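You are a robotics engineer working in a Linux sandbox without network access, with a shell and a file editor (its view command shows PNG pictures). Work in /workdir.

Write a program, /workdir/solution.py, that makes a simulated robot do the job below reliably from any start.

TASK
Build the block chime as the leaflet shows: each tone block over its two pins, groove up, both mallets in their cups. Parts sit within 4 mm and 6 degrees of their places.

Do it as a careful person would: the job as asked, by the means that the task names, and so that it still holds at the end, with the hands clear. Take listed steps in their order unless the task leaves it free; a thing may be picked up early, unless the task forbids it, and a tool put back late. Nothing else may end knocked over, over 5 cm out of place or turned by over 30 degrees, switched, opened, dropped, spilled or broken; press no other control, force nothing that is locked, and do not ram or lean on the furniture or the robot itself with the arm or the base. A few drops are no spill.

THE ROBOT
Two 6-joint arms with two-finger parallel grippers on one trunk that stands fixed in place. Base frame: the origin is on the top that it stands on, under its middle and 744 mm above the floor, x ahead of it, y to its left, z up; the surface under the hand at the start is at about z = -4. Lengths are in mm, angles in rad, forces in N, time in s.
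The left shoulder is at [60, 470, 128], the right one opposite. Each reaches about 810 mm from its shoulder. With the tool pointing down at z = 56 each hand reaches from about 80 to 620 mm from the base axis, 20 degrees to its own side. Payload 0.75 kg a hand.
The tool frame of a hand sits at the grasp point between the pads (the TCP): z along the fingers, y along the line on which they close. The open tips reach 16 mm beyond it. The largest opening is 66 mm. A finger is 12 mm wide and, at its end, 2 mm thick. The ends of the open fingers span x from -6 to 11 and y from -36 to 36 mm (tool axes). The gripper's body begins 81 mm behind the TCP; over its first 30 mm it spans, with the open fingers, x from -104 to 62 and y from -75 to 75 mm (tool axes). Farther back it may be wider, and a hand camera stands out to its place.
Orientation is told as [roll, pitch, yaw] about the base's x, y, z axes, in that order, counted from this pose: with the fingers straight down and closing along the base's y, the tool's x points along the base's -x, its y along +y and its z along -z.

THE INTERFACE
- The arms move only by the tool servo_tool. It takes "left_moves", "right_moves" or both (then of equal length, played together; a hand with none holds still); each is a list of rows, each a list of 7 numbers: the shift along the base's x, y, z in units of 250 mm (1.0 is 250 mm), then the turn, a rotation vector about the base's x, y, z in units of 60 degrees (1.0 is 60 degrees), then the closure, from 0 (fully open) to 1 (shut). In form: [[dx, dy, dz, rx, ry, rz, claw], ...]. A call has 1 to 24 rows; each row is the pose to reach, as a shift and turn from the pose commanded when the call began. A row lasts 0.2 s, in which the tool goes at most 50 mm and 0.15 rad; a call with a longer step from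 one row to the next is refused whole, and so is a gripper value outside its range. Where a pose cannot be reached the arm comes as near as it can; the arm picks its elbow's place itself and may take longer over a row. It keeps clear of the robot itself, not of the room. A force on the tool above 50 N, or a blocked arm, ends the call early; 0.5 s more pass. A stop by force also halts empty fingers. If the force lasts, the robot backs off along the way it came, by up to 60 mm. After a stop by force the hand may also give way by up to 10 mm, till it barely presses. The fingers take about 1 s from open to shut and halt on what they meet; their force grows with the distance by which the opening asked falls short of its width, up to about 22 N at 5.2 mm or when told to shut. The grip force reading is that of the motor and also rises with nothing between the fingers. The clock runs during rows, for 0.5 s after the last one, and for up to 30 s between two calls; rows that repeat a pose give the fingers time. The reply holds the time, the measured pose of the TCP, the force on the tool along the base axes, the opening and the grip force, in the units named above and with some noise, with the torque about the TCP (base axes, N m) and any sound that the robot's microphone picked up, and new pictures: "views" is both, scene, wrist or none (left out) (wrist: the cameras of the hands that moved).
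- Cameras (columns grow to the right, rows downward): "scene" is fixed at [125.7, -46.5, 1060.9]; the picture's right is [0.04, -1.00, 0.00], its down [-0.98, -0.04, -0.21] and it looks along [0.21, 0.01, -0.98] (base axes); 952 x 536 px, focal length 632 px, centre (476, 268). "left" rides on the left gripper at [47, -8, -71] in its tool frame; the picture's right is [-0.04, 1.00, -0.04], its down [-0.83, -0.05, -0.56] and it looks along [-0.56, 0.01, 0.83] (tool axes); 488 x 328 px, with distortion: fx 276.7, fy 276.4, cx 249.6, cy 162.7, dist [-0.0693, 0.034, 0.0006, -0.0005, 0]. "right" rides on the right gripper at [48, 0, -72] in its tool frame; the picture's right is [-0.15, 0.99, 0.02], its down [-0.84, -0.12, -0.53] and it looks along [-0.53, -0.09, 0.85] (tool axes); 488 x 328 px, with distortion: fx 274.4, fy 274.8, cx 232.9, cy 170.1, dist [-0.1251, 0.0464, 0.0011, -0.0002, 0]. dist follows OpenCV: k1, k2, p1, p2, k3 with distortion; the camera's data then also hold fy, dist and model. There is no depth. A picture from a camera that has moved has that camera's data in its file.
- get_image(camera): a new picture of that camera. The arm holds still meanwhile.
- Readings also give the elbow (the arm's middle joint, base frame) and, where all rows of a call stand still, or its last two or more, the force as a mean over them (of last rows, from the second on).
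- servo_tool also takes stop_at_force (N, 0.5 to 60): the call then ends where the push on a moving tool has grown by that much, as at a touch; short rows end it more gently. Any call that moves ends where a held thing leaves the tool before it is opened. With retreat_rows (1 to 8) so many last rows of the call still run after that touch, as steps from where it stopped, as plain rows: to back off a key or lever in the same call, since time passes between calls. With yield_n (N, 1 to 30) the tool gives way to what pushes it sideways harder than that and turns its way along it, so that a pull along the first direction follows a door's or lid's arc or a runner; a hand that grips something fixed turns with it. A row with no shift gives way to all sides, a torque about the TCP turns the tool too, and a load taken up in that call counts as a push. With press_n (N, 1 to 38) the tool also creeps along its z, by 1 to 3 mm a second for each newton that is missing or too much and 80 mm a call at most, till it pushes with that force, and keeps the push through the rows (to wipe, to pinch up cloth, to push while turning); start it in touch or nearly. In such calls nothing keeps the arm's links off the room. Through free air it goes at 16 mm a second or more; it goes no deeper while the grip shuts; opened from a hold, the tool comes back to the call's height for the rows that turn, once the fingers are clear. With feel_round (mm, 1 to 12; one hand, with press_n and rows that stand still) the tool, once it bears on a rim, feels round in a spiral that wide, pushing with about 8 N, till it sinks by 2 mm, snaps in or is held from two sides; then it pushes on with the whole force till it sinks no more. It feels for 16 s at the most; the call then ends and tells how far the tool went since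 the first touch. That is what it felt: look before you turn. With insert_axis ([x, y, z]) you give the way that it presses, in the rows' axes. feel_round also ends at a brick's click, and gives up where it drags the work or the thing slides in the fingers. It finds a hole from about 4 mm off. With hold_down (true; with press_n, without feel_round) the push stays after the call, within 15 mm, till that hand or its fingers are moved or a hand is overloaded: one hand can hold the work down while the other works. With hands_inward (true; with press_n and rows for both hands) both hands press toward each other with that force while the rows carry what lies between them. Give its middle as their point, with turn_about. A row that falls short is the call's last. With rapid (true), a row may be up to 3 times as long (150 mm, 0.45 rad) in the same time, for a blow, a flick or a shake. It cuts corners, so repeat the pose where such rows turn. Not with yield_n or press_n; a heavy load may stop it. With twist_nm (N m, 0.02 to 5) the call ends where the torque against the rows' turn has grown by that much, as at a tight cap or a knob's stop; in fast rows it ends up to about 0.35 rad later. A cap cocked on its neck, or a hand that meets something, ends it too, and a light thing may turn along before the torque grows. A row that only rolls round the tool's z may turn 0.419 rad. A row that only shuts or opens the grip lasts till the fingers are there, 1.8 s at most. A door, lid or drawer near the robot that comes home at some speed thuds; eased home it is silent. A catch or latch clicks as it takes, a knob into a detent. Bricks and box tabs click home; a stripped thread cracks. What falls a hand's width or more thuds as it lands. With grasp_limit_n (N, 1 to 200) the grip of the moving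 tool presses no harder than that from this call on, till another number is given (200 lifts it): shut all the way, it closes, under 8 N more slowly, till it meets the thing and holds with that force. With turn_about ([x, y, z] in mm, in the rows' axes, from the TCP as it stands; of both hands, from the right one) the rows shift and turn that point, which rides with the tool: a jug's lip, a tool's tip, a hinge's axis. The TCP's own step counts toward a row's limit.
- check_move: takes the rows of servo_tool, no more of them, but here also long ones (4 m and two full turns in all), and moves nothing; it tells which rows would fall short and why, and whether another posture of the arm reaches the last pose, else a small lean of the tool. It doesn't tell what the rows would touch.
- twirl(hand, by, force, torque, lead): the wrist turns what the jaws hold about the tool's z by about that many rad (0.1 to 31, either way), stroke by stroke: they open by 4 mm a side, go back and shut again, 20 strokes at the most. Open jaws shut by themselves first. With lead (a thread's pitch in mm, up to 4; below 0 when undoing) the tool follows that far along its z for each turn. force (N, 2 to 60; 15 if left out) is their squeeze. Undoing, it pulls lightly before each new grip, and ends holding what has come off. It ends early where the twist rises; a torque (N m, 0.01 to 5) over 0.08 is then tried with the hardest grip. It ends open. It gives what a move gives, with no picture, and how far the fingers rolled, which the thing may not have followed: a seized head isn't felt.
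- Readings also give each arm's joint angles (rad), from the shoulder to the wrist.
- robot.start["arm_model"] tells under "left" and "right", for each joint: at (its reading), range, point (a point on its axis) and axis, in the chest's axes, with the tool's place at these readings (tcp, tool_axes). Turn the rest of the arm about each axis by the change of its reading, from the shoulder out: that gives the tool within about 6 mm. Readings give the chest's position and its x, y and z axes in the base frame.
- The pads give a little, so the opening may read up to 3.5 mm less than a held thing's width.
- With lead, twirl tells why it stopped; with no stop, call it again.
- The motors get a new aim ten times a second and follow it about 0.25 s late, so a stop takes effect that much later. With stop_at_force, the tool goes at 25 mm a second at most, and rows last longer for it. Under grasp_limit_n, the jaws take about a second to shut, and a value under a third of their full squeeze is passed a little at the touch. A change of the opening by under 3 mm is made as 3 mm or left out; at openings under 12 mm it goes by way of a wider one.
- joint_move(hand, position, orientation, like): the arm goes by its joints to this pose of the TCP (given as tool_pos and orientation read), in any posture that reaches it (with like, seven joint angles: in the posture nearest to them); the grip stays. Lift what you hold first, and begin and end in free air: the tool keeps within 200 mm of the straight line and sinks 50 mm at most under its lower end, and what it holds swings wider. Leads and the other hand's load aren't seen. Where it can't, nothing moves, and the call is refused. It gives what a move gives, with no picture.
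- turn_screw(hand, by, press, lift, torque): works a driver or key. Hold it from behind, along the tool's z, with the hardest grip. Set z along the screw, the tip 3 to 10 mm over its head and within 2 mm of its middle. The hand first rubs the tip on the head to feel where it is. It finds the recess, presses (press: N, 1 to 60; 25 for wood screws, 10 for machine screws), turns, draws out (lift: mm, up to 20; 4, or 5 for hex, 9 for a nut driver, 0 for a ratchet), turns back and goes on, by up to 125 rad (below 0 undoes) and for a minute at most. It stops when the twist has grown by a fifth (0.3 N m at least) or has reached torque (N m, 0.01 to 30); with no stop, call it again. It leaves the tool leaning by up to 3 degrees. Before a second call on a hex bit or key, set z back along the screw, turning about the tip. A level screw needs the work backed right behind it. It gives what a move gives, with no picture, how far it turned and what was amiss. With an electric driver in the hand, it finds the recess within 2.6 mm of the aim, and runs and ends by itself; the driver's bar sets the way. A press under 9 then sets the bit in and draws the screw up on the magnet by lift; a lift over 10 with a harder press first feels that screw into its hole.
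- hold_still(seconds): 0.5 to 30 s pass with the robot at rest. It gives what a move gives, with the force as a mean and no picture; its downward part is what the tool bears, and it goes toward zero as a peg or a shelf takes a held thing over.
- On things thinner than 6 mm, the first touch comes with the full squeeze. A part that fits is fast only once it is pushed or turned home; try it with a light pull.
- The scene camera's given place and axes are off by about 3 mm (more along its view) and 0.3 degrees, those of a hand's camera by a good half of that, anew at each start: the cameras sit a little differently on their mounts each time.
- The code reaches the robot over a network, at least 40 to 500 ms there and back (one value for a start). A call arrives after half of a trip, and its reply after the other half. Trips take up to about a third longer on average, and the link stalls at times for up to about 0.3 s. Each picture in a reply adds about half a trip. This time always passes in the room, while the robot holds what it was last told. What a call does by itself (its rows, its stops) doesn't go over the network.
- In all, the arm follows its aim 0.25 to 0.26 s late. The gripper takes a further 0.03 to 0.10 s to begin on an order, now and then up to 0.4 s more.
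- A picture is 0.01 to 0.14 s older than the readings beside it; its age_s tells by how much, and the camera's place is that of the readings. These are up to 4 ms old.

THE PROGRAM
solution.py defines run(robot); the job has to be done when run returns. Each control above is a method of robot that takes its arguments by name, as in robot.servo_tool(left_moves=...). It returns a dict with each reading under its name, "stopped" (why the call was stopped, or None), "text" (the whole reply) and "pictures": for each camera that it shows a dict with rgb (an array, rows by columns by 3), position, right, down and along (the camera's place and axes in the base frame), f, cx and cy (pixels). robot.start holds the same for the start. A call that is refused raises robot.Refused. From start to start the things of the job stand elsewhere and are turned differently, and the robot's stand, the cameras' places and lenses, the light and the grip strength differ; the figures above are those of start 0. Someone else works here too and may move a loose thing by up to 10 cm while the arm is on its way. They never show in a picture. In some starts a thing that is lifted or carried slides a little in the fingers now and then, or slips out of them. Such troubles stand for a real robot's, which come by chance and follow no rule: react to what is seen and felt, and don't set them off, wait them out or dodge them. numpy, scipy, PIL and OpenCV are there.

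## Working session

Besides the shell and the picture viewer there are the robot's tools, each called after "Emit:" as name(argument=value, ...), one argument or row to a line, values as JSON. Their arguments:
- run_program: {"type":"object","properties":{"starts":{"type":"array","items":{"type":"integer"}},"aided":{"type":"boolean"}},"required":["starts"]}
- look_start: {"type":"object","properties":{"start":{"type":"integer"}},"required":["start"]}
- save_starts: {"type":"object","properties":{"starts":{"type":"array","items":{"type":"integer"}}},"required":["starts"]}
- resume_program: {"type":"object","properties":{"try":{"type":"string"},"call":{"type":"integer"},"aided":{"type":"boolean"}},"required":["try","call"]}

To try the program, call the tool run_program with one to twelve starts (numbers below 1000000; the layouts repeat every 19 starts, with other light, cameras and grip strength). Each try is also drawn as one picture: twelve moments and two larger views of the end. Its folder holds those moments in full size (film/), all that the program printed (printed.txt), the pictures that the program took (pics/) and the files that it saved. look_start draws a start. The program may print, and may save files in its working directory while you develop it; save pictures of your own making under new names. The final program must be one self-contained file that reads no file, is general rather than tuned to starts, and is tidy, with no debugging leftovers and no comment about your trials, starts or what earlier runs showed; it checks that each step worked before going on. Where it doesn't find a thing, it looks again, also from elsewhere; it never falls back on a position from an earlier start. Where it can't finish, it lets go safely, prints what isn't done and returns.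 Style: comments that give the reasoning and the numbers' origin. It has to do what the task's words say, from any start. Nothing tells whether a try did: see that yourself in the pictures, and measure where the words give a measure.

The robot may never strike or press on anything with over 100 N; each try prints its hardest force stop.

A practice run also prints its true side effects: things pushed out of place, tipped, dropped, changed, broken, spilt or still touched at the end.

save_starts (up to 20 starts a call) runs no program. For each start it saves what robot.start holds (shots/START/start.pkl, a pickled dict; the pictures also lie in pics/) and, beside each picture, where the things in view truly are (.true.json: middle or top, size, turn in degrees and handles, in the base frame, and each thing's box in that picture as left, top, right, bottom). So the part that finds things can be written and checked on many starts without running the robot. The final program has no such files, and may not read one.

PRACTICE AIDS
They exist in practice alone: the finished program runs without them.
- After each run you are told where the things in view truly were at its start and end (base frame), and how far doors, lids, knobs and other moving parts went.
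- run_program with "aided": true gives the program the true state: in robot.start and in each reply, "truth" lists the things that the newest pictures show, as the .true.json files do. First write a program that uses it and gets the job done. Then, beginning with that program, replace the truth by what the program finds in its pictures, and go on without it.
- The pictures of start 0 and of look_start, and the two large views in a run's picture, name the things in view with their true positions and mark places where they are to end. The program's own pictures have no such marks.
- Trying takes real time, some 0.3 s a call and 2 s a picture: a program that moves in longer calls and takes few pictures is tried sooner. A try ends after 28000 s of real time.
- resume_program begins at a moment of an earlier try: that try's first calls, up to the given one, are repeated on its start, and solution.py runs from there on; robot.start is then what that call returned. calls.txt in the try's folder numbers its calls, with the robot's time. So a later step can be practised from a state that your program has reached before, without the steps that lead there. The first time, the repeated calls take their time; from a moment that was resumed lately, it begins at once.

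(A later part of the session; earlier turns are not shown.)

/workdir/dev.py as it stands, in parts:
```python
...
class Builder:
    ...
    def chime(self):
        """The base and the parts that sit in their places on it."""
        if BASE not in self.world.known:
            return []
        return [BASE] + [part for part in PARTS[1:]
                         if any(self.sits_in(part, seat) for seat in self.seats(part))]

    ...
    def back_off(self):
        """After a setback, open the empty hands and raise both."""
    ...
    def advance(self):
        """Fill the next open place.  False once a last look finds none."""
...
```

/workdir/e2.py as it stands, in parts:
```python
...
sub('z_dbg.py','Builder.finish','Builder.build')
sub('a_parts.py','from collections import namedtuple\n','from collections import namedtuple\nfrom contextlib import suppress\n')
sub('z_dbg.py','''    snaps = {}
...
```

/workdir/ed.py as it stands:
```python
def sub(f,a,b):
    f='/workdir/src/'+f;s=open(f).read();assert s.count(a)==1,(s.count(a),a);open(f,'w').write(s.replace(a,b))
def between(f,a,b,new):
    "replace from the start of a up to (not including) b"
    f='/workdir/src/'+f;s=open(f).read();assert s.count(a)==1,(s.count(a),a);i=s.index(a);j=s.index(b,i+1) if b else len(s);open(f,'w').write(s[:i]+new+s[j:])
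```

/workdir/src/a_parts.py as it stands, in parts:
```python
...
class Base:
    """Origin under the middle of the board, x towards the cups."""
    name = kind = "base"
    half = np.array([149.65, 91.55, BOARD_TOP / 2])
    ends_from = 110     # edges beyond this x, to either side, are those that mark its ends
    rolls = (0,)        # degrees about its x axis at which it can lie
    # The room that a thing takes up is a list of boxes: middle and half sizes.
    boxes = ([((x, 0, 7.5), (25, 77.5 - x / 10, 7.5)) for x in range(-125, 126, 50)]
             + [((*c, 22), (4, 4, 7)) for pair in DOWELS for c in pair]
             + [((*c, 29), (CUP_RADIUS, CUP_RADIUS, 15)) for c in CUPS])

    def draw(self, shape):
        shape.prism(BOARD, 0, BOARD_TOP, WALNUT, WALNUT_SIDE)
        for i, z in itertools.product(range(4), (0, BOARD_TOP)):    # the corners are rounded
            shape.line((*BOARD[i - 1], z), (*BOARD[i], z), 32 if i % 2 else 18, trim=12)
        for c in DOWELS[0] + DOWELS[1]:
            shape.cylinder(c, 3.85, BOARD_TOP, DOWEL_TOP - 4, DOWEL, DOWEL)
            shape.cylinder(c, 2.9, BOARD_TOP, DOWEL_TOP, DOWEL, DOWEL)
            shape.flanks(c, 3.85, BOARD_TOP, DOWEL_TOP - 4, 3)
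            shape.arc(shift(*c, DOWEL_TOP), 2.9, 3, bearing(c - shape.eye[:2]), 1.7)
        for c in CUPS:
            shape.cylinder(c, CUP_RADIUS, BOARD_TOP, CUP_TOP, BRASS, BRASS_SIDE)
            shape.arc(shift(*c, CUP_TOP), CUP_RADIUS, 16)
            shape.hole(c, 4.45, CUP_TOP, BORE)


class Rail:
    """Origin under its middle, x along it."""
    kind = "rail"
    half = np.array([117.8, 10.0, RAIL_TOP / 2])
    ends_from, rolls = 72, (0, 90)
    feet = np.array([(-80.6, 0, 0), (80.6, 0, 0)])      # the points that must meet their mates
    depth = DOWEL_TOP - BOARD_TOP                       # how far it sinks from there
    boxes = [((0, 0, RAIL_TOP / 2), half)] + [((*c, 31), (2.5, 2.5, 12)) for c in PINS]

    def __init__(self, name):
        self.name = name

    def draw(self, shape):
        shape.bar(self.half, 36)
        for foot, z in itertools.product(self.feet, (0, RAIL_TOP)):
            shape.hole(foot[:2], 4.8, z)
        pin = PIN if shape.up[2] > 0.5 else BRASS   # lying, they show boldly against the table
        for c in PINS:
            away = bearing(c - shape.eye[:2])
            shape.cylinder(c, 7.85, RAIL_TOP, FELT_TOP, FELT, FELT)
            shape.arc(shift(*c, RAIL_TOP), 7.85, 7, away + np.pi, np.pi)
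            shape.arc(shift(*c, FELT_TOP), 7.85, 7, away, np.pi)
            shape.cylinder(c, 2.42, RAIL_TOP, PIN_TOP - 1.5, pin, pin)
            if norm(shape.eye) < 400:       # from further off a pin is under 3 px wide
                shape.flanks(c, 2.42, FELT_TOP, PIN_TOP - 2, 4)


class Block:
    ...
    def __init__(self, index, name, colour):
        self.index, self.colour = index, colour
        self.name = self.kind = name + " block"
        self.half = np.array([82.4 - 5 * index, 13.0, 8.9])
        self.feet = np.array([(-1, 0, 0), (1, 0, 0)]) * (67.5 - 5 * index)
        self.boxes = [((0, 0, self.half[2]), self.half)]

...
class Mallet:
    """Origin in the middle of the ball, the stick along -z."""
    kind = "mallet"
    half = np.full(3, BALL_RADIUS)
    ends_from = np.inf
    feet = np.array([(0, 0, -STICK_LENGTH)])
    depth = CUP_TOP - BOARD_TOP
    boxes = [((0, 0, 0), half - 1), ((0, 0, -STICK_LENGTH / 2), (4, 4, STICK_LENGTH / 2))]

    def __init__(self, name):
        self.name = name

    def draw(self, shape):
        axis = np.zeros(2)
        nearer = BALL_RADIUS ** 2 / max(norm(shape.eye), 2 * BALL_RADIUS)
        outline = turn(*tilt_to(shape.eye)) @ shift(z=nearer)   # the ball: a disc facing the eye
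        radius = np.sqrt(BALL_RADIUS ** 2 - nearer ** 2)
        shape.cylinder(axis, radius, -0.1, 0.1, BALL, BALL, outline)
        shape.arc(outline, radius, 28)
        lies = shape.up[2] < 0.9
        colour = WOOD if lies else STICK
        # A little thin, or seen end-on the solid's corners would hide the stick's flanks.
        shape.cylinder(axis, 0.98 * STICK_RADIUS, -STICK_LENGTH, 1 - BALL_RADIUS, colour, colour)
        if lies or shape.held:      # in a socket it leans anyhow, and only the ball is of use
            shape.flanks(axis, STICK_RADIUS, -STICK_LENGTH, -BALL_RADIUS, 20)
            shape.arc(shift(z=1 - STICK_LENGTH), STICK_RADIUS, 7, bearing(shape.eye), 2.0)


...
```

```bash
cd /workdir && sed -n 1,300p src/b_see.py | grep -v '#DBG'
```

```text
# --------------------------------------------------------------------------- pictures

CELL = 2.5                                  # mm per cell of a top view
AREA = (-20, 720, -720, 420)                # x and y limits of what the two arms can work on


def finger(gap, side):
    """Cross-sections of a finger in the tool's frame: a wedge, 11 x 2 mm at its end."""
    return np.array([[(x, side * (gap / 2 + y), z) for x in xs for y in ys] for z, xs, ys in [
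        (16, (-4, 7), (0, 2)), (-20, (-19, 17), (2, 15)), (-45, (-27, 25), (4, 26)),
        (-62, (-30, 30), (4, 42))]])


class Picture:
    """One picture, its lens, and the place of its camera as the robot gives it."""

    def __init__(self, camera, data):
        self.camera = camera
        self.rgb = np.asarray(data["rgb"], np.float32)
        left, _, right = np.linalg.svd(np.array([data["right"], data["down"], data["along"]]).T)
        self.pose = shift(*data["position"])
        self.pose[:3, :3] = left @ right
        self.focal = np.array([data["f"], data.get("fy", data["f"])])
        self.centre = np.array([data["cx"], data["cy"]]) - 0.5      # pixel middles are whole
        self.distortion = data.get("dist", np.zeros(5))
        self.clear = np.zeros(self.rgb.shape[:2], np.uint8)         # where edges can be trusted
        self.clear[4:-4, 4:-4] = 1

    def project(self, points):
        """Pixels of points that are given in the camera's frame."""
        u, v = np.moveaxis(points[..., :2] / np.maximum(points[..., 2:], 1), -1, 0).clip(-9, 9)
        k1, k2, p1, p2, _ = self.distortion
        r2 = np.minimum(u * u + v * v, 2)
        radial = 1 + k1 * r2 + k2 * r2 * r2
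        return self.centre + self.focal * np.stack([
            u * radial + 2 * p1 * u * v + p2 * (r2 + 2 * u * u),
            v * radial + 2 * p2 * u * v + p1 * (r2 + 2 * v * v)], -1)

    def shows(self, pixels):
        column, row = np.moveaxis(pixels.round().astype(int), -1, 0)
        height, width = self.clear.shape
        return self.clear[row.clip(0, height - 1), column.clip(0, width - 1)] > 0

    def sample(self, pixels):
        return cv2.remap(self.rgb, pixels.astype(np.float32), None, cv2.INTER_LINEAR,
                         borderMode=cv2.BORDER_REPLICATE)

    def red_at(self, point):
        patch = point + np.array([[(x, y, 0) for x in (-5, 0, 5)] for y in (-5, 0, 5)])
        red, green, blue = np.median(self.sample(self.project(patch)), axis=(0, 1))
        return red > 1.7 * green and red > 1.4 * blue

    def stick_unevenness(self, pose, scale):
        """How far the colour strays along the last third of a mallet's stick, whose pose is in
        the camera's frame.  It is large if the stick really ends sooner."""
        facing = turn(z=bearing(inv(pose)[:, 3]))
        line = [[(0.7 * STICK_RADIUS, 0, -STICK_LENGTH * t) for t in np.linspace(0.67, 1, 20)]]
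        logs = np.log(self.sample(self.project(apply(pose @ facing, np.array(line) * scale))) + 10)
        return norm(logs[0] - np.median(logs[0], axis=0), axis=1).max()

    def mask_fingers(self, mount, gap):
        for side in (-1, 1):
            sections = self.project(apply(inv(mount), finger(gap, side))).astype(np.int32)
            for pair in zip(sections, sections[1:]):
                hull = cv2.convexHull(np.vstack(pair))
                cv2.fillConvexPoly(self.clear, hull, 0)
                cv2.polylines(self.clear, [hull], True, 0, 9)

    def find_edges(self, pixels, normals, contrast, radius):
        """How many pixels along its normal each expected edge really lies (nan: not found).
        `contrast` lists its likely steps in log colour, `radius` is how far to search."""
        steps = np.arange(-np.ceil(radius.max()) - 3.5, np.ceil(radius.max()) + 3.6, 0.5)
        lines = pixels[:, None] + steps[:, None] * normals[:, None]
        tangents = normals[:, None, ::-1] * (-1, 1)
        profile = np.mean([self.sample(lines + aside * tangents) for aside in (-0.8, 0, 0.8)], 0)
        steps = steps[4:-4]

        # Hue counts for more than brightness, so that shadows make poor matches.
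        weights = contrast - 0.75 * contrast.mean(2, keepdims=True)
        weights /= (weights * contrast).sum(2, keepdims=True)
        logs = np.log(profile + 10)
        match = ((logs[:, 8:] - logs[:, :-8]) @ weights.swapaxes(1, 2)).max(2)

        # The cameras' tone curve drags blurred edges to their dark side; this power undoes it.
        light = 255 * (profile / 255) ** 1.5
        slope = norm(light[:, 6:-2] + light[:, 5:-3] - light[:, 3:-5] - light[:, 2:-6], axis=2) / 2
        peak = (slope >= np.roll(slope, 1, 1)) & (slope > np.roll(slope, -1, 1)) & (slope > 4)
        distance = abs(steps) / radius[:, None]
        usable = peak & (match > 0.18) & (distance <= 1) & self.shows(lines[:, 4:-4])
        best = (usable * np.minimum(match, 0.8) * (1 - distance / 2)).argmax(1)
        best = best.clip(2, len(steps) - 3)
        before, at, after = (slope[np.arange(len(best)), best + k] for k in (-2, 0, 2))
        fraction = (before - after) / np.minimum(2 * (before - 2 * at + after), -1e-6)
        return np.where(usable.any(1), steps[best] + fraction.clip(-0.5, 0.5), np.nan)

    def top_view(self, camera, height):
        """The level plane at that height, as log colours; columns along x, rows along y.
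        Also which cells are in sight, and the place of the first cell."""
        x, y = np.meshgrid(np.arange(*AREA[:2], CELL), np.arange(*AREA[2:], CELL))
        pixels = self.project(apply(inv(camera), np.dstack([x, y, np.full_like(x, height)])))
        shown = self.shows(pixels)
        left, top, width, depth = cv2.boundingRect(shown.astype(np.uint8))
        crop = np.s_[top:top + max(depth, 1), left:left + max(width, 1)]
        corner = np.array([x[top, left], y[top, left]])
        return np.log(self.sample(pixels[crop]) + 20), shown[crop], corner


def likely_places(picture, camera, part, lie, scale, count=5):
    """The poses at which the picture looks most like the part, lying as in the pose `lie`
    but anywhere on the table, by normalised correlation with a drawing of it from above."""
    middle, half = np.multiply(part.boxes[0], scale)
    face_height = apply(lie, middle)[2] + (0 if part in MALLETS else abs(lie[2, :3]) @ half)
    view, shown, corner = picture.top_view(camera, face_height)
    if not shown.any():
        return []
    view -= np.median(view[shown], axis=0)
    view[~shown] = 0

    # The drawing has a rim of table round it and is made three times too fine, then shrunk.
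    extent = np.max([abs(lie[:3, :3]) @ (np.abs(c) + h) for c, h in part.boxes], 0) * scale + 8
    columns, rows = 2 * np.ceil(extent[:2] / CELL).astype(int) + 1
    x, y = np.meshgrid(*[(np.arange(3 * n) - (3 * n - 1) / 2) * CELL / 3 for n in (columns, rows)])
    shape = Shape(apply(inv(lie), (0, 0, 5000)) / scale, lie[2, :3])
    part.draw(shape)
    ground = apply(inv(lie), np.c_[x.ravel(), y.ravel(), np.full(x.size, face_height)]) / scale
    palette = PALETTE.astype(np.float32)
    palette[GROOVE] = getattr(part, "colour", 0)
    drawing = palette[shape.cast(ground - shape.eye)[1]].reshape(*x.shape, 3)
    drawing = np.log(cv2.resize(drawing, (columns, rows), interpolation=cv2.INTER_AREA) + 20)

    size = int(max(norm(shown.shape), columns, rows)) + 2
    middle = (np.array(shown.shape[::-1]) - 1) / 2
    speckle = np.random.default_rng(0).normal(0, 0.04, (size, size, 3)).astype(np.float32)
    symmetric = abs(drawing - drawing[::-1, ::-1]).mean() < 0.01
    peaks = []
    for degrees in [0] if columns == rows else range(0, 180 if symmetric else 360, 5):
        warp = cv2.getRotationMatrix2D(tuple(middle), degrees, 1)
        warp[:, 2] += size / 2 - middle
        # The speckle keeps faint patterns on plain ground from scoring high.
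        scores = cv2.matchTemplate(cv2.warpAffine(view, warp, (size, size)) + speckle, drawing,
                                   cv2.TM_CCOEFF_NORMED)
        for _ in range(count):
            _, score, _, at = cv2.minMaxLoc(scores)
            cv2.circle(scores, at, 10, -1, -1)
            cell = cv2.invertAffineTransform(warp) @ (at[0] + columns // 2, at[1] + rows // 2, 1)
            peaks.append((score, shift(*corner + cell * CELL) @ turn(z=degrees * DEG) @ lie))
    places = []
    for score, pose in sorted(peaks, key=lambda peak: -peak[0]):
        apart = [offset(pose, other) for other in places]
        if score > 0.3 and all(norm(d[:3]) > 25 or norm(d[3:]) > 0.5 for d in apart):
            places.append(pose)
        if len(places) == count:
            break
    return places


def likely_stick(picture, camera, ball, scale):
    """The pose of a fallen mallet with its ball at that point in which the picture looks most
    like its stick: a line that is paler and yellower than both its sides, and then ends.
    One view allows two slopes; a stick that ends on the table gets the benefit of the doubt."""
    lowest = np.arccos((ball[2] / scale - STICK_RADIUS) / STICK_LENGTH)
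    angles = np.array(list(itertools.product(np.arange(0, 360, 2) * DEG,
                                             np.arange(lowest, 122 * DEG, 7 * DEG))))
    poses = [shift(*ball) @ turn(z=yaw) @ turn(x=slope) for yaw, slope in angles]
    probes = np.array([[(x, 0, -STICK_LENGTH * t) for t in np.arange(0.17, 1.14, 0.08)]
                       for x in (0, -7, 7)]).reshape(-1, 3) * scale
    pixels = picture.project(np.array([apply(inv(camera) @ pose, probes) for pose in poses]))
    paleness = (np.log(picture.sample(pixels) + 10) @ (1, 1, -1)).reshape(len(poses), 3, -1)
    ridge = ((paleness[:, 0] - paleness[:, 1:].max(1)) / 0.3).clip(0, 1)
    scores = ridge[:, :-2].sum(1) - ridge[:, -2:].sum(1) + 0.8 * (angles[:, 1] == lowest)
    return poses[scores.argmax()]


def find_leaflets(world, pictures):
    """Boxes round the leaflets that lean at the back of the tables: white sheets about
    420 x 325 mm at 55 degrees, found by the step in brightness along their borders."""
    slant = turn(y=-55 * DEG)
    along = np.linspace(0.05, 0.95, 10)
    border = np.array([(0, t - 0.5, 0) for t in along]
                      + [(0.55 * t, side / 2, 0) for side in (-1, 1) for t in along])
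    inward = np.array([(9, 0, 0)] * 10 + [(0, 9, 0)] * 10 + [(0, -9, 0)] * 10)
    feet = np.array(list(itertools.product(range(440, 660, 8), range(-1100, 800, 8), [0])))
    found = []
    for width, yaw in itertools.product(range(380, 480, 16), np.arange(-9, 10, 3) * DEG):
        sheet, scores = turn(z=yaw) @ slant, []
        probes = [feet[:, None] + apply(sheet, border * width + k * inward) for k in (-1, 1, 4)]
        for picture in pictures:
            pixels = [picture.project(apply(inv(world.camera(picture)), at)) for at in probes]
            outer, inner, deep = (np.log(picture.sample(at).min(2) + 10) for at in pixels)
            # Where it gets whiter still further in, this is some other edge before the sheet.
            step = (inner - outer).clip(None, 0.5) - 2 * (deep - inner - 0.05).clip(0)
            shown = picture.shows(pixels[0]) & picture.shows(pixels[1])
            scores.append((step.clip(-0.1) * shown).mean(1) * width / 420)
        # A whole border scores 0.5.  Nearly half of it in one view will do, or more in several.
        total = np.sum(scores, axis=0)
        found += [(total[i], shift(*feet[i]) @ sheet, width)
                  for i in np.flatnonzero((np.max(scores, axis=0) > 0.2) | (total > 0.5))]
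    boxes = []
    for _, sheet, width in sorted(found, key=lambda entry: -entry[0]):
        half = np.array([0.39 * width, width / 2 + 5, 40])
        pose = sheet @ shift(half[0], 0, -half[2])
        if all(abs(pose[1, 3] - other[1, 3]) > 480 for other, _ in boxes):
            boxes.append((pose, half))
    return boxes


# ------------------------------------------------------------------------ the estimate

def spread(mm, degrees):
    """Standard deviations of a pose; each argument is one number or one for each axis."""
    return np.r_[np.ones(3) * mm, np.ones(3) * degrees * DEG]


class World:
    """A Kalman filter over the kit's scale, the table's height, the errors of the cameras
    and arms, and the poses of the parts."""

    def __init__(self):
        self.value, self.rows, self.cov = {}, {}, np.zeros((0, 0))
        self.known = []         # the parts whose place is known
        self.arms = {}
        self.assume_scale(1.0)
        self.set("stand", np.array([0.0, 0.0, 4.0]), [0.1, 0.1, 6])
        self.set("scene", np.eye(4), spread((4, 4, 10), 0.4))
        for part in PARTS:
            self.set(part, np.eye(4), np.ones(6))
        self.shake()

    @property
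    def scale(self):
        return self.value["scale"][0]

    def assume_scale(self, scale):
        self.set("scale", np.array([scale]), [0.05])

    def set(self, key, value, sigma):
        """Begin a quantity afresh, unrelated to all others."""
        if key not in self.rows:
            self.rows[key] = len(self.cov) + np.arange(len(sigma))
            self.cov = np.pad(self.cov, (0, len(sigma)))
        rows = self.rows[key]
        self.value[key] = value
        self.cov[rows, :] = self.cov[:, rows] = 0
        self.loosen(key, sigma)

    def loosen(self, key, sigma):
        self.cov[self.rows[key], self.rows[key]] += np.square(sigma)

    def loosen_together(self, parts, mm, degrees):
        """These parts may have slid over the table as one piece."""
        motion = np.zeros((len(self.cov), 3))
        for part in parts:
            x, y = self.value[part][:2, 3] - self.value[parts[0]][:2, 3]
            motion[self.rows[part][[0, 1, 5]]] = [(1, 0, -y), (0, 1, x), (0, 0, 1)]
        motion *= (mm, mm, degrees * DEG)
        self.cov += motion @ motion.T

    def shake(self):
        """Allow each picture a small error of its own: what the model of an arm leaves out."""
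        self.set("shake", np.eye(4), spread(0.2, 0.05))

    def suppose(self, picture, part, pose, sigma, tool=None):
        """Enter a part at a pose that was worked out from this picture's camera, and so shares
        the camera's errors.  If a tool holds it, `sigma` is along that tool's axes; if not,
        its height is given, and the errors slide it along the line of sight."""
        self.set(part, pose, sigma)
        rows, mixing, shared = self.rows[part], np.eye(len(self.cov)), self.camera_slopes(picture)
        sight = pose[:3, 3] - self.camera(picture)[:3, 3]
        shared[:3] += np.cross(shared[3:].T, sight).T
        if tool is None:
            rise = -shared[2]
            rise[self.rows["scale"]] += pose[2, 3] / self.scale
            mixing[rows[:3], rows[2]] = sight / min(sight[2], -20)
            shared[:3] += np.outer(mixing[rows[:3], rows[2]], rise)
            shared[3:5] = 0
        else:
            mixing[np.ix_(rows, rows)] = np.kron(np.eye(2), tool[:3, :3])
        mixing[rows] += shared
        self.cov = mixing @ self.cov @ mixing.T
        if part not in self.known:
            self.known.append(part)

    def forget(self, part):
        if part in self.known:
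            self.known.remove(part)

    def stepped(self, step, keys):
        """The values after a step in the filter's coordinates."""
        value = dict(self.value)
        for key in keys:
            old, change = value[key], step[self.rows[key]]
            value[key] = nudge(old, change) if old.ndim == 2 else old + change
        return value

    def camera(self, picture, value=None):
        """Where the picture was really taken from."""
        value = value or self.value
        if picture.camera == "scene":
```

```bash
cd /workdir && sed -n '301,494p;535,560p' src/b_see.py | grep -v '#DBG'
```

```text
            return shift(*value["stand"]) @ picture.pose @ value["scene"] @ value["shake"]
        return self.arms[picture.camera].camera(picture.pose, value) @ value["shake"]

    def camera_slopes(self, picture):
        """How the camera's pose changes with each of the filter's coordinates."""
        keys = ["scene"] if picture.camera == "scene" else self.arms[picture.camera].keys
        here, slopes = self.camera(picture), np.zeros((6, len(self.cov)))
        for key in keys + ["stand", "shake"]:
            for row in self.rows[key]:
                value = self.stepped(1e-3 * (np.arange(len(self.cov)) == row), [key])
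                slopes[:, row] = offset(self.camera(picture, value), here) / 1e-3
        return slopes

    def expected_edges(self, picture, value, parts):
        """The edge points of these parts that the picture should show: the index of the part,
        the point in its frame, whether its edge runs across the part, whether that edge is
        a bold one, its pixel, the edge's normal there and the step in colour across it."""
        scale, from_world = value["scale"][0], inv(self.camera(picture, value))
        drawn, found = [], []
        for part in self.known:
            pose = from_world @ value[part]
            shape = Shape(inv(pose)[:3, 3] / scale, value[part][2, :3],
                          any(arm.part is part for arm in self.arms.values()))
            part.draw(shape)
            edges = np.vstack(shape.edges)
            points = apply(pose, edges[:, :3] * scale)
            pixels = picture.project(points)
            shown = picture.shows(pixels)
            if shown.any():
                drawn.append((shape, pose, pixels.min(0) - 40, pixels.max(0) + 40))
            if part in parts:
                ahead = picture.project(points + 0.1 * edges[:, 3:] @ pose[:3, :3].T) - pixels
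                found.append(np.c_[np.full(len(edges), parts.index(part)), edges[:, :4], points,
                                   pixels, ahead[:, 1], -ahead[:, 0]][shown])
        found = np.vstack(found)
        owner, local, along, points, pixels, normals = np.hsplit(found, [1, 4, 5, 8, 10])
        normals = normals / (norm(normals, axis=1, keepdims=True) + 1e-12)

        # One ray at the edge tells whether it is hidden, two on each side what colours meet.
        aside = np.c_[normals / picture.focal, np.zeros(len(points))] * points[:, 2:]
        rays = points + np.array([0, -2, -0.7, 0.7, 2])[:, None, None] * aside
        nearest, seen = np.full(rays.shape[:2], np.inf), np.full(rays.shape[:2], TABLE)
        for shape, pose, low, high in drawn:
            near = ((pixels > low) & (pixels < high)).all(1)
            depth, material = shape.cast(rays[:, near].reshape(-1, 3) @ pose[:3, :3] / scale)
            closer = depth.reshape(5, -1) < nearest[:, near]
            seen[:, near] = np.where(closer, material.reshape(5, -1), seen[:, near])
            nearest[:, near] = np.minimum(depth.reshape(5, -1), nearest[:, near])
        keep = (((1 - nearest[0]) * norm(points, axis=1) < 1)
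                & (seen[1] == seen[2]) & (seen[2] != seen[3]) & (seen[3] == seen[4]))
        contrast = np.log((LOOKS[seen[3]] + 10) / (LOOKS[seen[2]] + 10))
        bold = ~np.isin(seen[2:4], (DOWEL, PIN)).any(0)
        return [column[keep] for column in (owner[:, 0].astype(int), local, abs(along[:, 0]) < 0.7,
                                            bold, pixels, normals, contrast)]

    def edge_slopes(self, picture, value, camera_slopes, parts, owner, local, normals):
        """The edge points' pixels, and how far along its normal each moves with each of the
        filter's coordinates."""
        camera, scale = self.camera(picture, value), value["scale"][0]
        poses = np.array([value[part] for part in parts])[owner]
        arms = np.einsum("nij,nj->ni", poses[:, :3, :3], local * scale)
        sight = arms + poses[:, :3, 3] - camera[:3, 3]
        points = sight @ camera[:3, :3]
        across = normals * picture.focal / points[:, 2:]
        gradient = np.c_[across, -(across * points[:, :2]).sum(1) / points[:, 2]] @ camera[:3, :3].T
        slopes = -np.c_[gradient, np.cross(sight, gradient)] @ camera_slopes
        columns = np.array([self.rows[part] for part in parts])[owner]
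        np.put_along_axis(slopes, columns, np.c_[gradient, np.cross(arms, gradient)], 1)
        slopes[:, self.rows["scale"][0]] = (gradient * arms).sum(1) / scale
        return picture.project(points), slopes

    def match(self, picture, parts, step=None):
        """Fit the estimate to the edges of these parts, without taking the result over.

        Edges are first sought as far off as the uncertainty allows, then ever closer.
        Gives the step to the new values, their covariance and a Sighting for each part."""
        step = np.zeros(len(self.cov)) if step is None else step
        prior, camera_slopes = inv(self.cov), self.camera_slopes(picture)
        value = self.stepped(step, self.rows)
        for narrowing in 0.6 ** np.arange(7):
            owner, local, across, bold, pixels, normals, contrast = self.expected_edges(
                picture, value, parts)
            if not len(owner):
                return 0 * step, self.cov, {part: Sighting(owner, owner) for part in parts}
            geometry = camera_slopes, parts, owner, local, normals
            slopes = self.edge_slopes(picture, value, *geometry)[1]
            doubt = np.sqrt((slopes @ self.cov * slopes).sum(1))
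            radius = np.maximum(2.5, narrowing * np.minimum(2.5 * doubt + 2, 30))
            shifts = picture.find_edges(pixels, normals, contrast, radius)
            found = ~np.isnan(shifts)
            edges = pixels + np.nan_to_num(shifts)[:, None] * normals
            for tightening in (2, 3, 4, 5):
                pixels, slopes = self.edge_slopes(picture, value, *geometry)
                miss = ((edges - pixels) * normals).sum(1)
                width = radius / tightening
                # An edge is found to 0.1 px, but neighbours share their errors: count 0.7 px.
                weighted = slopes.T * (found / (1 + (miss / width) ** 2) ** 2 / (2 * width ** 2))
                information = prior + weighted @ slopes
                step = np.linalg.solve(information, weighted @ (miss + slopes @ step))
                value = self.stepped(step, self.rows)
            if radius.max() <= 2.5 and narrowing < 1:
                break
        agrees, cov = found & (abs(miss) < 0.8), inv(information)
        inner = np.array([part.ends_from for part in parts])[owner]
        end = across * np.sign(local[:, 0]) * (abs(local[:, 0]) > inner)
        return step, (cov + cov.T) / 2, {
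            part: Sighting(agrees[bold & (owner == i)], end[bold & (owner == i)])
            for i, part in enumerate(parts)}

    def observe(self, picture, chime):
        """Learn from the parts that a hand's picture shows where they are expected; gives a
        Sighting for each.  `chime` lists the base and the parts that sit on it."""
        def hits(fit):
            return sum(sighting.hits for sighting in fit[2].values())

        parts = list(self.known)
        if not parts:
            return {}
        result = self.match(picture, parts)
        # A wrist not yet measured may point further off than edges are sought.
        rows = self.rows[picture.camera, "joints"][3:5]
        if self.cov[rows, rows].max() > (1.5 * DEG) ** 2:
            for guess in itertools.product((-4 * DEG, 4 * DEG), repeat=2):
                step = np.zeros(len(self.cov))
                step[rows] = guess
                result = max(result, self.match(picture, parts, step), key=hits)
        if any(result[2][part].count >= 15 and result[2][part].worst < 0.6 for part in chime):
            firm = self.cov.copy()
            self.loosen_together(chime, 4, 1.5)     # it may have been pushed a little
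            pushed = self.match(picture, parts)
            if hits(pushed) > 1.05 * hits(result) + 28:     # more than one shadowed edge gives
                result = pushed
            else:
                self.cov = firm
        step, cov, sightings = result
        fitting = [part for part in parts if sightings[part].fits]
        if any(sighting.confirmed for sighting in sightings.values()):
            if any(sighting.count and not sighting.fits for sighting in sightings.values()):
                step, cov, again = self.match(picture, fitting, step)
                sightings.update(again)
            self.value, self.cov = self.stepped(step, self.rows), cov
        for mallet in set(MALLETS) & set(parts):
            if sightings[mallet].count:
                self.loosen(mallet, spread(1, 0))       # it stands loosely in its socket
        return sightings

    def mistaken(self, picture, part, value):
        """Whether a like part on the same line of sight would account for the same edges."""
        place = middle_of(part, value)
        sight = place - self.camera(picture, value)[:3, 3]
        return any(norm(np.cross(middle_of(other, value) - place, sight)) < 10 * norm(sight)
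                   and (part in MALLETS or abs(value[other][:3, 0] @ value[part][:3, 0]) > 0.98)
                   for other in self.known if other is not part and type(other) is type(part))

    def search(self, picture, part, guesses, taken, along=()):
        """Take over the guess at a part's pose that the picture bears out best, outside the
        boxes `taken`.  Each guess is a pose and its uncertainty; the parts `along` would have
        moved with it.  Gives whether it was found, and the places worth a better look."""
        before, best, leads = (self.value, self.cov, self.known), None, []
        # The shares of edges that must be found, and that end the search.  Round things are
        # faint on their shaded side.
        needed, enough = (0.5, 0.5) if part in MALLETS else (0.68, 0.9)
        for pose, sigma in guesses:
            self.value, self.cov, self.known = (state.copy() for state in before)
            if along:
                motion = pose @ inv(self.value[part])
                self.value.update({other: motion @ self.value[other] for other in (part, *along)})
                self.loosen_together([part, *along], sigma[0], sigma[5] / DEG)
            else:
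                self.suppose(picture, part, pose, sigma)
            step, cov, sightings = self.match(picture, [part, *along])
            value, sighting = self.stepped(step, self.rows), sightings[part]
            place = middle_of(part, value)
            buried = min(place[2], clearance(place[None], taken)) < 5
            share = min(sighting.worst, sightings.get(BASE, sighting).worst)
            if (share < needed or not sighting.confirmed or buried
                    or self.mistaken(picture, part, value)):
                continue
            # A ball must be red, as round things abound.  Anything else must show both its
            # ends, though for the tapering base one end and two whole edges will do.
            if (picture.red_at(apply(inv(self.camera(picture, value)), place)) if part in MALLETS
                    else len(sighting.shares) + (part is BASE and sighting.hits > 70) >= 2):
                best, needed = (value, cov, self.known), share + 0.07
                if share > enough:
                    break
            elif share > 0.8 and part not in MALLETS:
                leads.append(place[:2])
        self.value, self.cov, self.known = best or before
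        return (True, [self.value[part][:2, 3]]) if best else (False, leads)



    if part in MALLETS:
        for pose in places(shift(z=(STICK_LENGTH + 5) * scale)):
            yield pose, spread((4, 4, 1.5), (2, 2, 1))
        for height in (0, 20, 50) * fallen:
            for ball in places(shift(z=BALL_RADIUS * scale + height)):
                if picture.red_at(apply(inv(camera), ball[:3, 3])):
                    yield (likely_stick(picture, camera, ball[:3, 3], scale),
                           loose if height else spread((4, 4, 0.5), 3))
    else:
        below = [shift(*last[:2, 3]) @ turn(z=bearing(last[:, 0]) + way) for way in (0, np.pi)]
        lies = list(itertools.product((0, 10, 42), part.rolls))
        lies += [(height, roll - 45) for height in (10, 38) for roll in part.rolls[1:]]
        for height, roll in lies if fallen else lies[:1]:
            lie = shift(z=height) @ resting(part, roll, scale)
            for pose in places(lie) + [spot @ lie for spot in below * fallen]:
                yield pose, loose if height else flat
```

```bash
cd /workdir && python build.py final && awk 'length>100' solution.py; grep -n -i -E "DBG|trial|start [0-9]|open\(|pickle|truth|earlier run" solution.py; python - <<'E'
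import ast,re,collections
src=open('/workdir/solution.py').read();t=ast.parse(src)
loads=collections.Counter()
for n in ast.walk(t):
    if isinstance(n,ast.Name) and isinstance(n.ctx,ast.Load): loads[n.id]+=1
    if isinstance(n,ast.Attribute) and isinstance(n.ctx,ast.Load): loads[n.attr]+=1
for n in ast.walk(t):
    if isinstance(n,(ast.FunctionDef,ast.ClassDef)) and not loads[n.name] and not n.name.startswith('__'): print('unused def',n.name)
    if isinstance(n,ast.Attribute) and isinstance(n.ctx,ast.Store) and not loads[n.attr]: print('unused attr',n.attr)
    if isinstance(n,ast.FunctionDef):
        used={m.id for m in ast.walk(n) if isinstance(m,ast.Name) and isinstance(m.ctx,ast.Load)}
        st={m.id for m in ast.walk(n) if isinstance(m,ast.Name) and isinstance(m.ctx,ast.Store)}|{a.arg for a in n.args.args}
        if st-used-{'_','self'}: print(n.name,st-used-{'_','self'})
for n in t.body:
    if isinstance(n,ast.Assign):
        for m in ast.walk(n):
            if isinstance(m,ast.Name) and isinstance(m.ctx,ast.Store) and not loads[m.id]: print('unused const',m.id)
print(len(src.splitlines()), [i for i,l in enumerate(src.splitlines()) if l!=l.rstrip()])
E
grep -n -B3 "^# -----" solution.py | cut -c1-60 | head -50
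```

```text
1769:            trial = shift(*seat()[:2, :2] @ aside)
1771:                settled = self.settle(arm, trial @ tool(depth + 3), apply(arm.hold, feet),
1775:                        else norm(look()[:, :2] - trial[:2, 3], axis=1).max() < 0.8):
1779:                arm.follow([trial @ tool(depth + height) for height in heights], touching=True)
unused def run
unused attr kind
1911 []
25-    """A step did not work out; the hand backs off and th
26-
27-
28:# -------------------------------------------------------
--
84-    return shift(*(a + b) / 2) @ turn(z=bearing(b - a))
85-
86-
87:# -------------------------------------------------------
--
302-PARTS = [BASE] + RAILS + BLOCKS + MALLETS
303-
304-
305:# ------------------------------------------------------
--
508-    return boxes
509-
510-
511:# ------------------------------------------------------
--
850-                yield pose, loose if height else flat
851-
852-
853:# ------------------------------------------------------
--
1061-        return picture
1062-
1063-
1064:# -----------------------------------------------------
--
1107-    return least
1108-
1109-
1110:# -----------------------------------------------------
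```

```bash
cd /workdir && grep -n "kind" src/*.py replay.py | cut -c1-140; cat > e1.py <<'E'
from ed import *
sub('a_parts.py','name = kind = "base"','name = "base"')
sub('a_parts.py','    kind = "rail"\n','')
sub('a_parts.py','    kind = "mallet"\n','')
sub('a_parts.py','self.name = self.kind = name + " block"','self.name = name + " block"')
s=open('src/d_job.py').read().replace('trial','probe');open('src/d_job.py','w').write(s)
E
python e1.py; python build.py final; grep -c kind solution.py; python -c "import solution"; python build.py resume 032:235 55; tail -30 src/z_dbg.py | cut -c1-220
```

```text
src/a_parts.py:194:    name = kind = "base"
src/a_parts.py:220:    kind = "rail"
src/a_parts.py:252:        self.name = self.kind = name + " block"
src/a_parts.py:270:    kind = "mallet"
0
        w.value = {K(k): v.copy() for k, v in sn['value'].items()}; w.rows = {K(k): v for k, v in sn['rows'].items()}; w.cov = sn['cov'].copy(); w.known = [P[k] for k in sn['known']]
        b.doubted = {P[k] for k in sn['doubted']}; b.leaflets = sn['leaflets']; b.disturbed = {P[k] for k in sn.get('disturbed', [])}
        for a, d in zip(b.arms, sn['arms']): a.__dict__.update(d); a.part = P.get(a.part); a.width = a.width or a.gap + 2; b.disturbed |= {a.part} - {None}

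class Recorder:
    def __init__(s, robot): s.robot = robot; s.start = robot.start; s.Refused = robot.Refused; s.calls = []
    def __getattr__(s, name):
        def call(**kw):
            DBG.ncall += 1
            try: r = getattr(s.robot, name)(**kw)
            except s.Refused as e: s.calls.append((name, kw, str(e))); raise
            s.calls.append((name, kw, r)); return r
        return call
_run = run
def run(robot):
    rec = Recorder(robot); t0 = time.time()
    try:
        if 'RESUME' in globals():
            import base64, zlib
            rec.start, sn, DBG.ncall = pickle.loads(zlib.decompress(base64.b64decode(RESUME))); rec.calls = [('old', {}, '')] * DBG.ncall
            b = Builder(rec); DBG.restore(b, sn); globals().get('script', Builder.build)(b)
        else: _run(rec)
    except Exception: DBG.log('CRASH', traceback.format_exc()[-700:])
    DBG.log('END calls', DBG.ncall, 'pics', sum(c[0] == 'get_image' for c in rec.calls), 'real s', time.time() - t0, 'cpu', time.process_time())
    open('log.txt', 'w').write('\n'.join(DBG.lines) + '\n')
    def pack(r):
        if not isinstance(r, dict) or not r.get('pictures'): return r
        return dict(r, pictures={k: dict(p, rgb=cv2.imencode('.png', p['rgb'])[1]) for k, p in r['pictures'].items()})
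    pickle.dump((rec.start, [(n, k, pack(r)) for n, k, r in rec.calls], DBG.moves, DBG.snaps), open('rec.pkl', 'wb'))
    print(DBG.lines[-1])
```

```bash
cd /workdir && cat > s_tmp.py <<'E'

def script(b):
    b.back_off()
    print('holding', b.arms[0].part, b.arms[0].gap)
    b.advance()
    print([p.name for p in b.chime()])
E
python build.py resume 032:235 64 s_tmp.py
```

```text
(no output)
```

Emit:
resume_program(
  try="032_start235",
  call=64,
)

```text
start 235: the program ran to its end; ended at 184 s after 43 calls; force stops 0; side effects: none; picture: runs/033_start235/film.png
truly, at the start (base frame, mm): chime base middle [382.0, -141.0, 21.0], turned -90.0 degrees; pinned rail middle [238.0, -164.0, 20.0], turned -102.0 degrees; pinned rail middle [115.0, -223.0, 20.0], turned 84.0 degrees; red grooved tone block middle [395.0, -391.0, 8.0], turned -7.0 degrees; orange grooved tone block middle [277.0, 210.0, 8.0], turned -179.0 degrees; yellow grooved tone block middle [310.0, -531.0, 8.0], turned -173.0 degrees; green grooved tone block middle [422.0, 138.0, 8.0], turned -175.0 degrees; blue grooved tone block middle [481.0, -522.0, 8.0], turned 46.0 degrees; purple grooved tone block middle [158.0, 42.0, 8.0], turned 47.0 degrees; mallet middle [233.0, -366.0, 73.0], turned -91.0 degrees; mallet middle [230.0, -434.0, 73.0], turned -89.0 degrees; slim copper foil packet middle [435.0, 266.0, 9.0], turned -1.0 degrees; slim dark foil packet middle [265.0, 270.0, 9.0], turned -1.0 degrees; leaflet middle [621.0, -111.0, 124.0], turned -88.0 degrees; slim copper foil packet middle [437.0, 346.0, 9.0], turned -1.0 degrees; slim silver foil packet middle [267.0, 350.0, 9.0], turned -1.0 degrees
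truly, at the end (base frame, mm): chime base middle [382.0, -141.0, 21.0], turned -90.0 degrees; pinned rail middle [238.0, -164.0, 20.0], turned -102.0 degrees; pinned rail middle [437.0, -127.0, 36.0], turned 83.0 degrees; red grooved tone block middle [395.0, -391.0, 8.0], turned -7.0 degrees; orange grooved tone block middle [277.0, 210.0, 8.0], turned -179.0 degrees; yellow grooved tone block middle [310.0, -531.0, 8.0], turned -173.0 degrees; green grooved tone block middle [422.0, 138.0, 8.0], turned -175.0 degrees; blue grooved tone block middle [481.0, -522.0, 8.0], turned 46.0 degrees; purple grooved tone block middle [158.0, 42.0, 8.0], turned 47.0 degrees; mallet middle [233.0, -366.0, 73.0], turned -91.0 degrees; mallet middle [230.0, -434.0, 73.0], turned -89.0 degrees; leaflet middle [621.0, -111.0, 124.0], turned -88.0 degrees; press beam middle [311.0, 524.0, 11.0], turned -91.0 degrees; press base middle [426.0, 521.0, 97.0], turned -91.0 degrees; white collar middle [230.0, 495.0, 7.0], turned -91.0 degrees; wing nut middle [229.0, 427.0, 11.0], turned -91.0 degrees
holding None 8.0
['base', 'first rail']
[107] END calls 107 pics 10 real s 33.59 cpu 3.36
```

```bash
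cd /workdir && python build.py final && cp -r src old/src_034 && grep -c DBG solution.py; md5sum solution.py
```

```text
0
fc514f43765368099042b00b4116a7b9  solution.py
```

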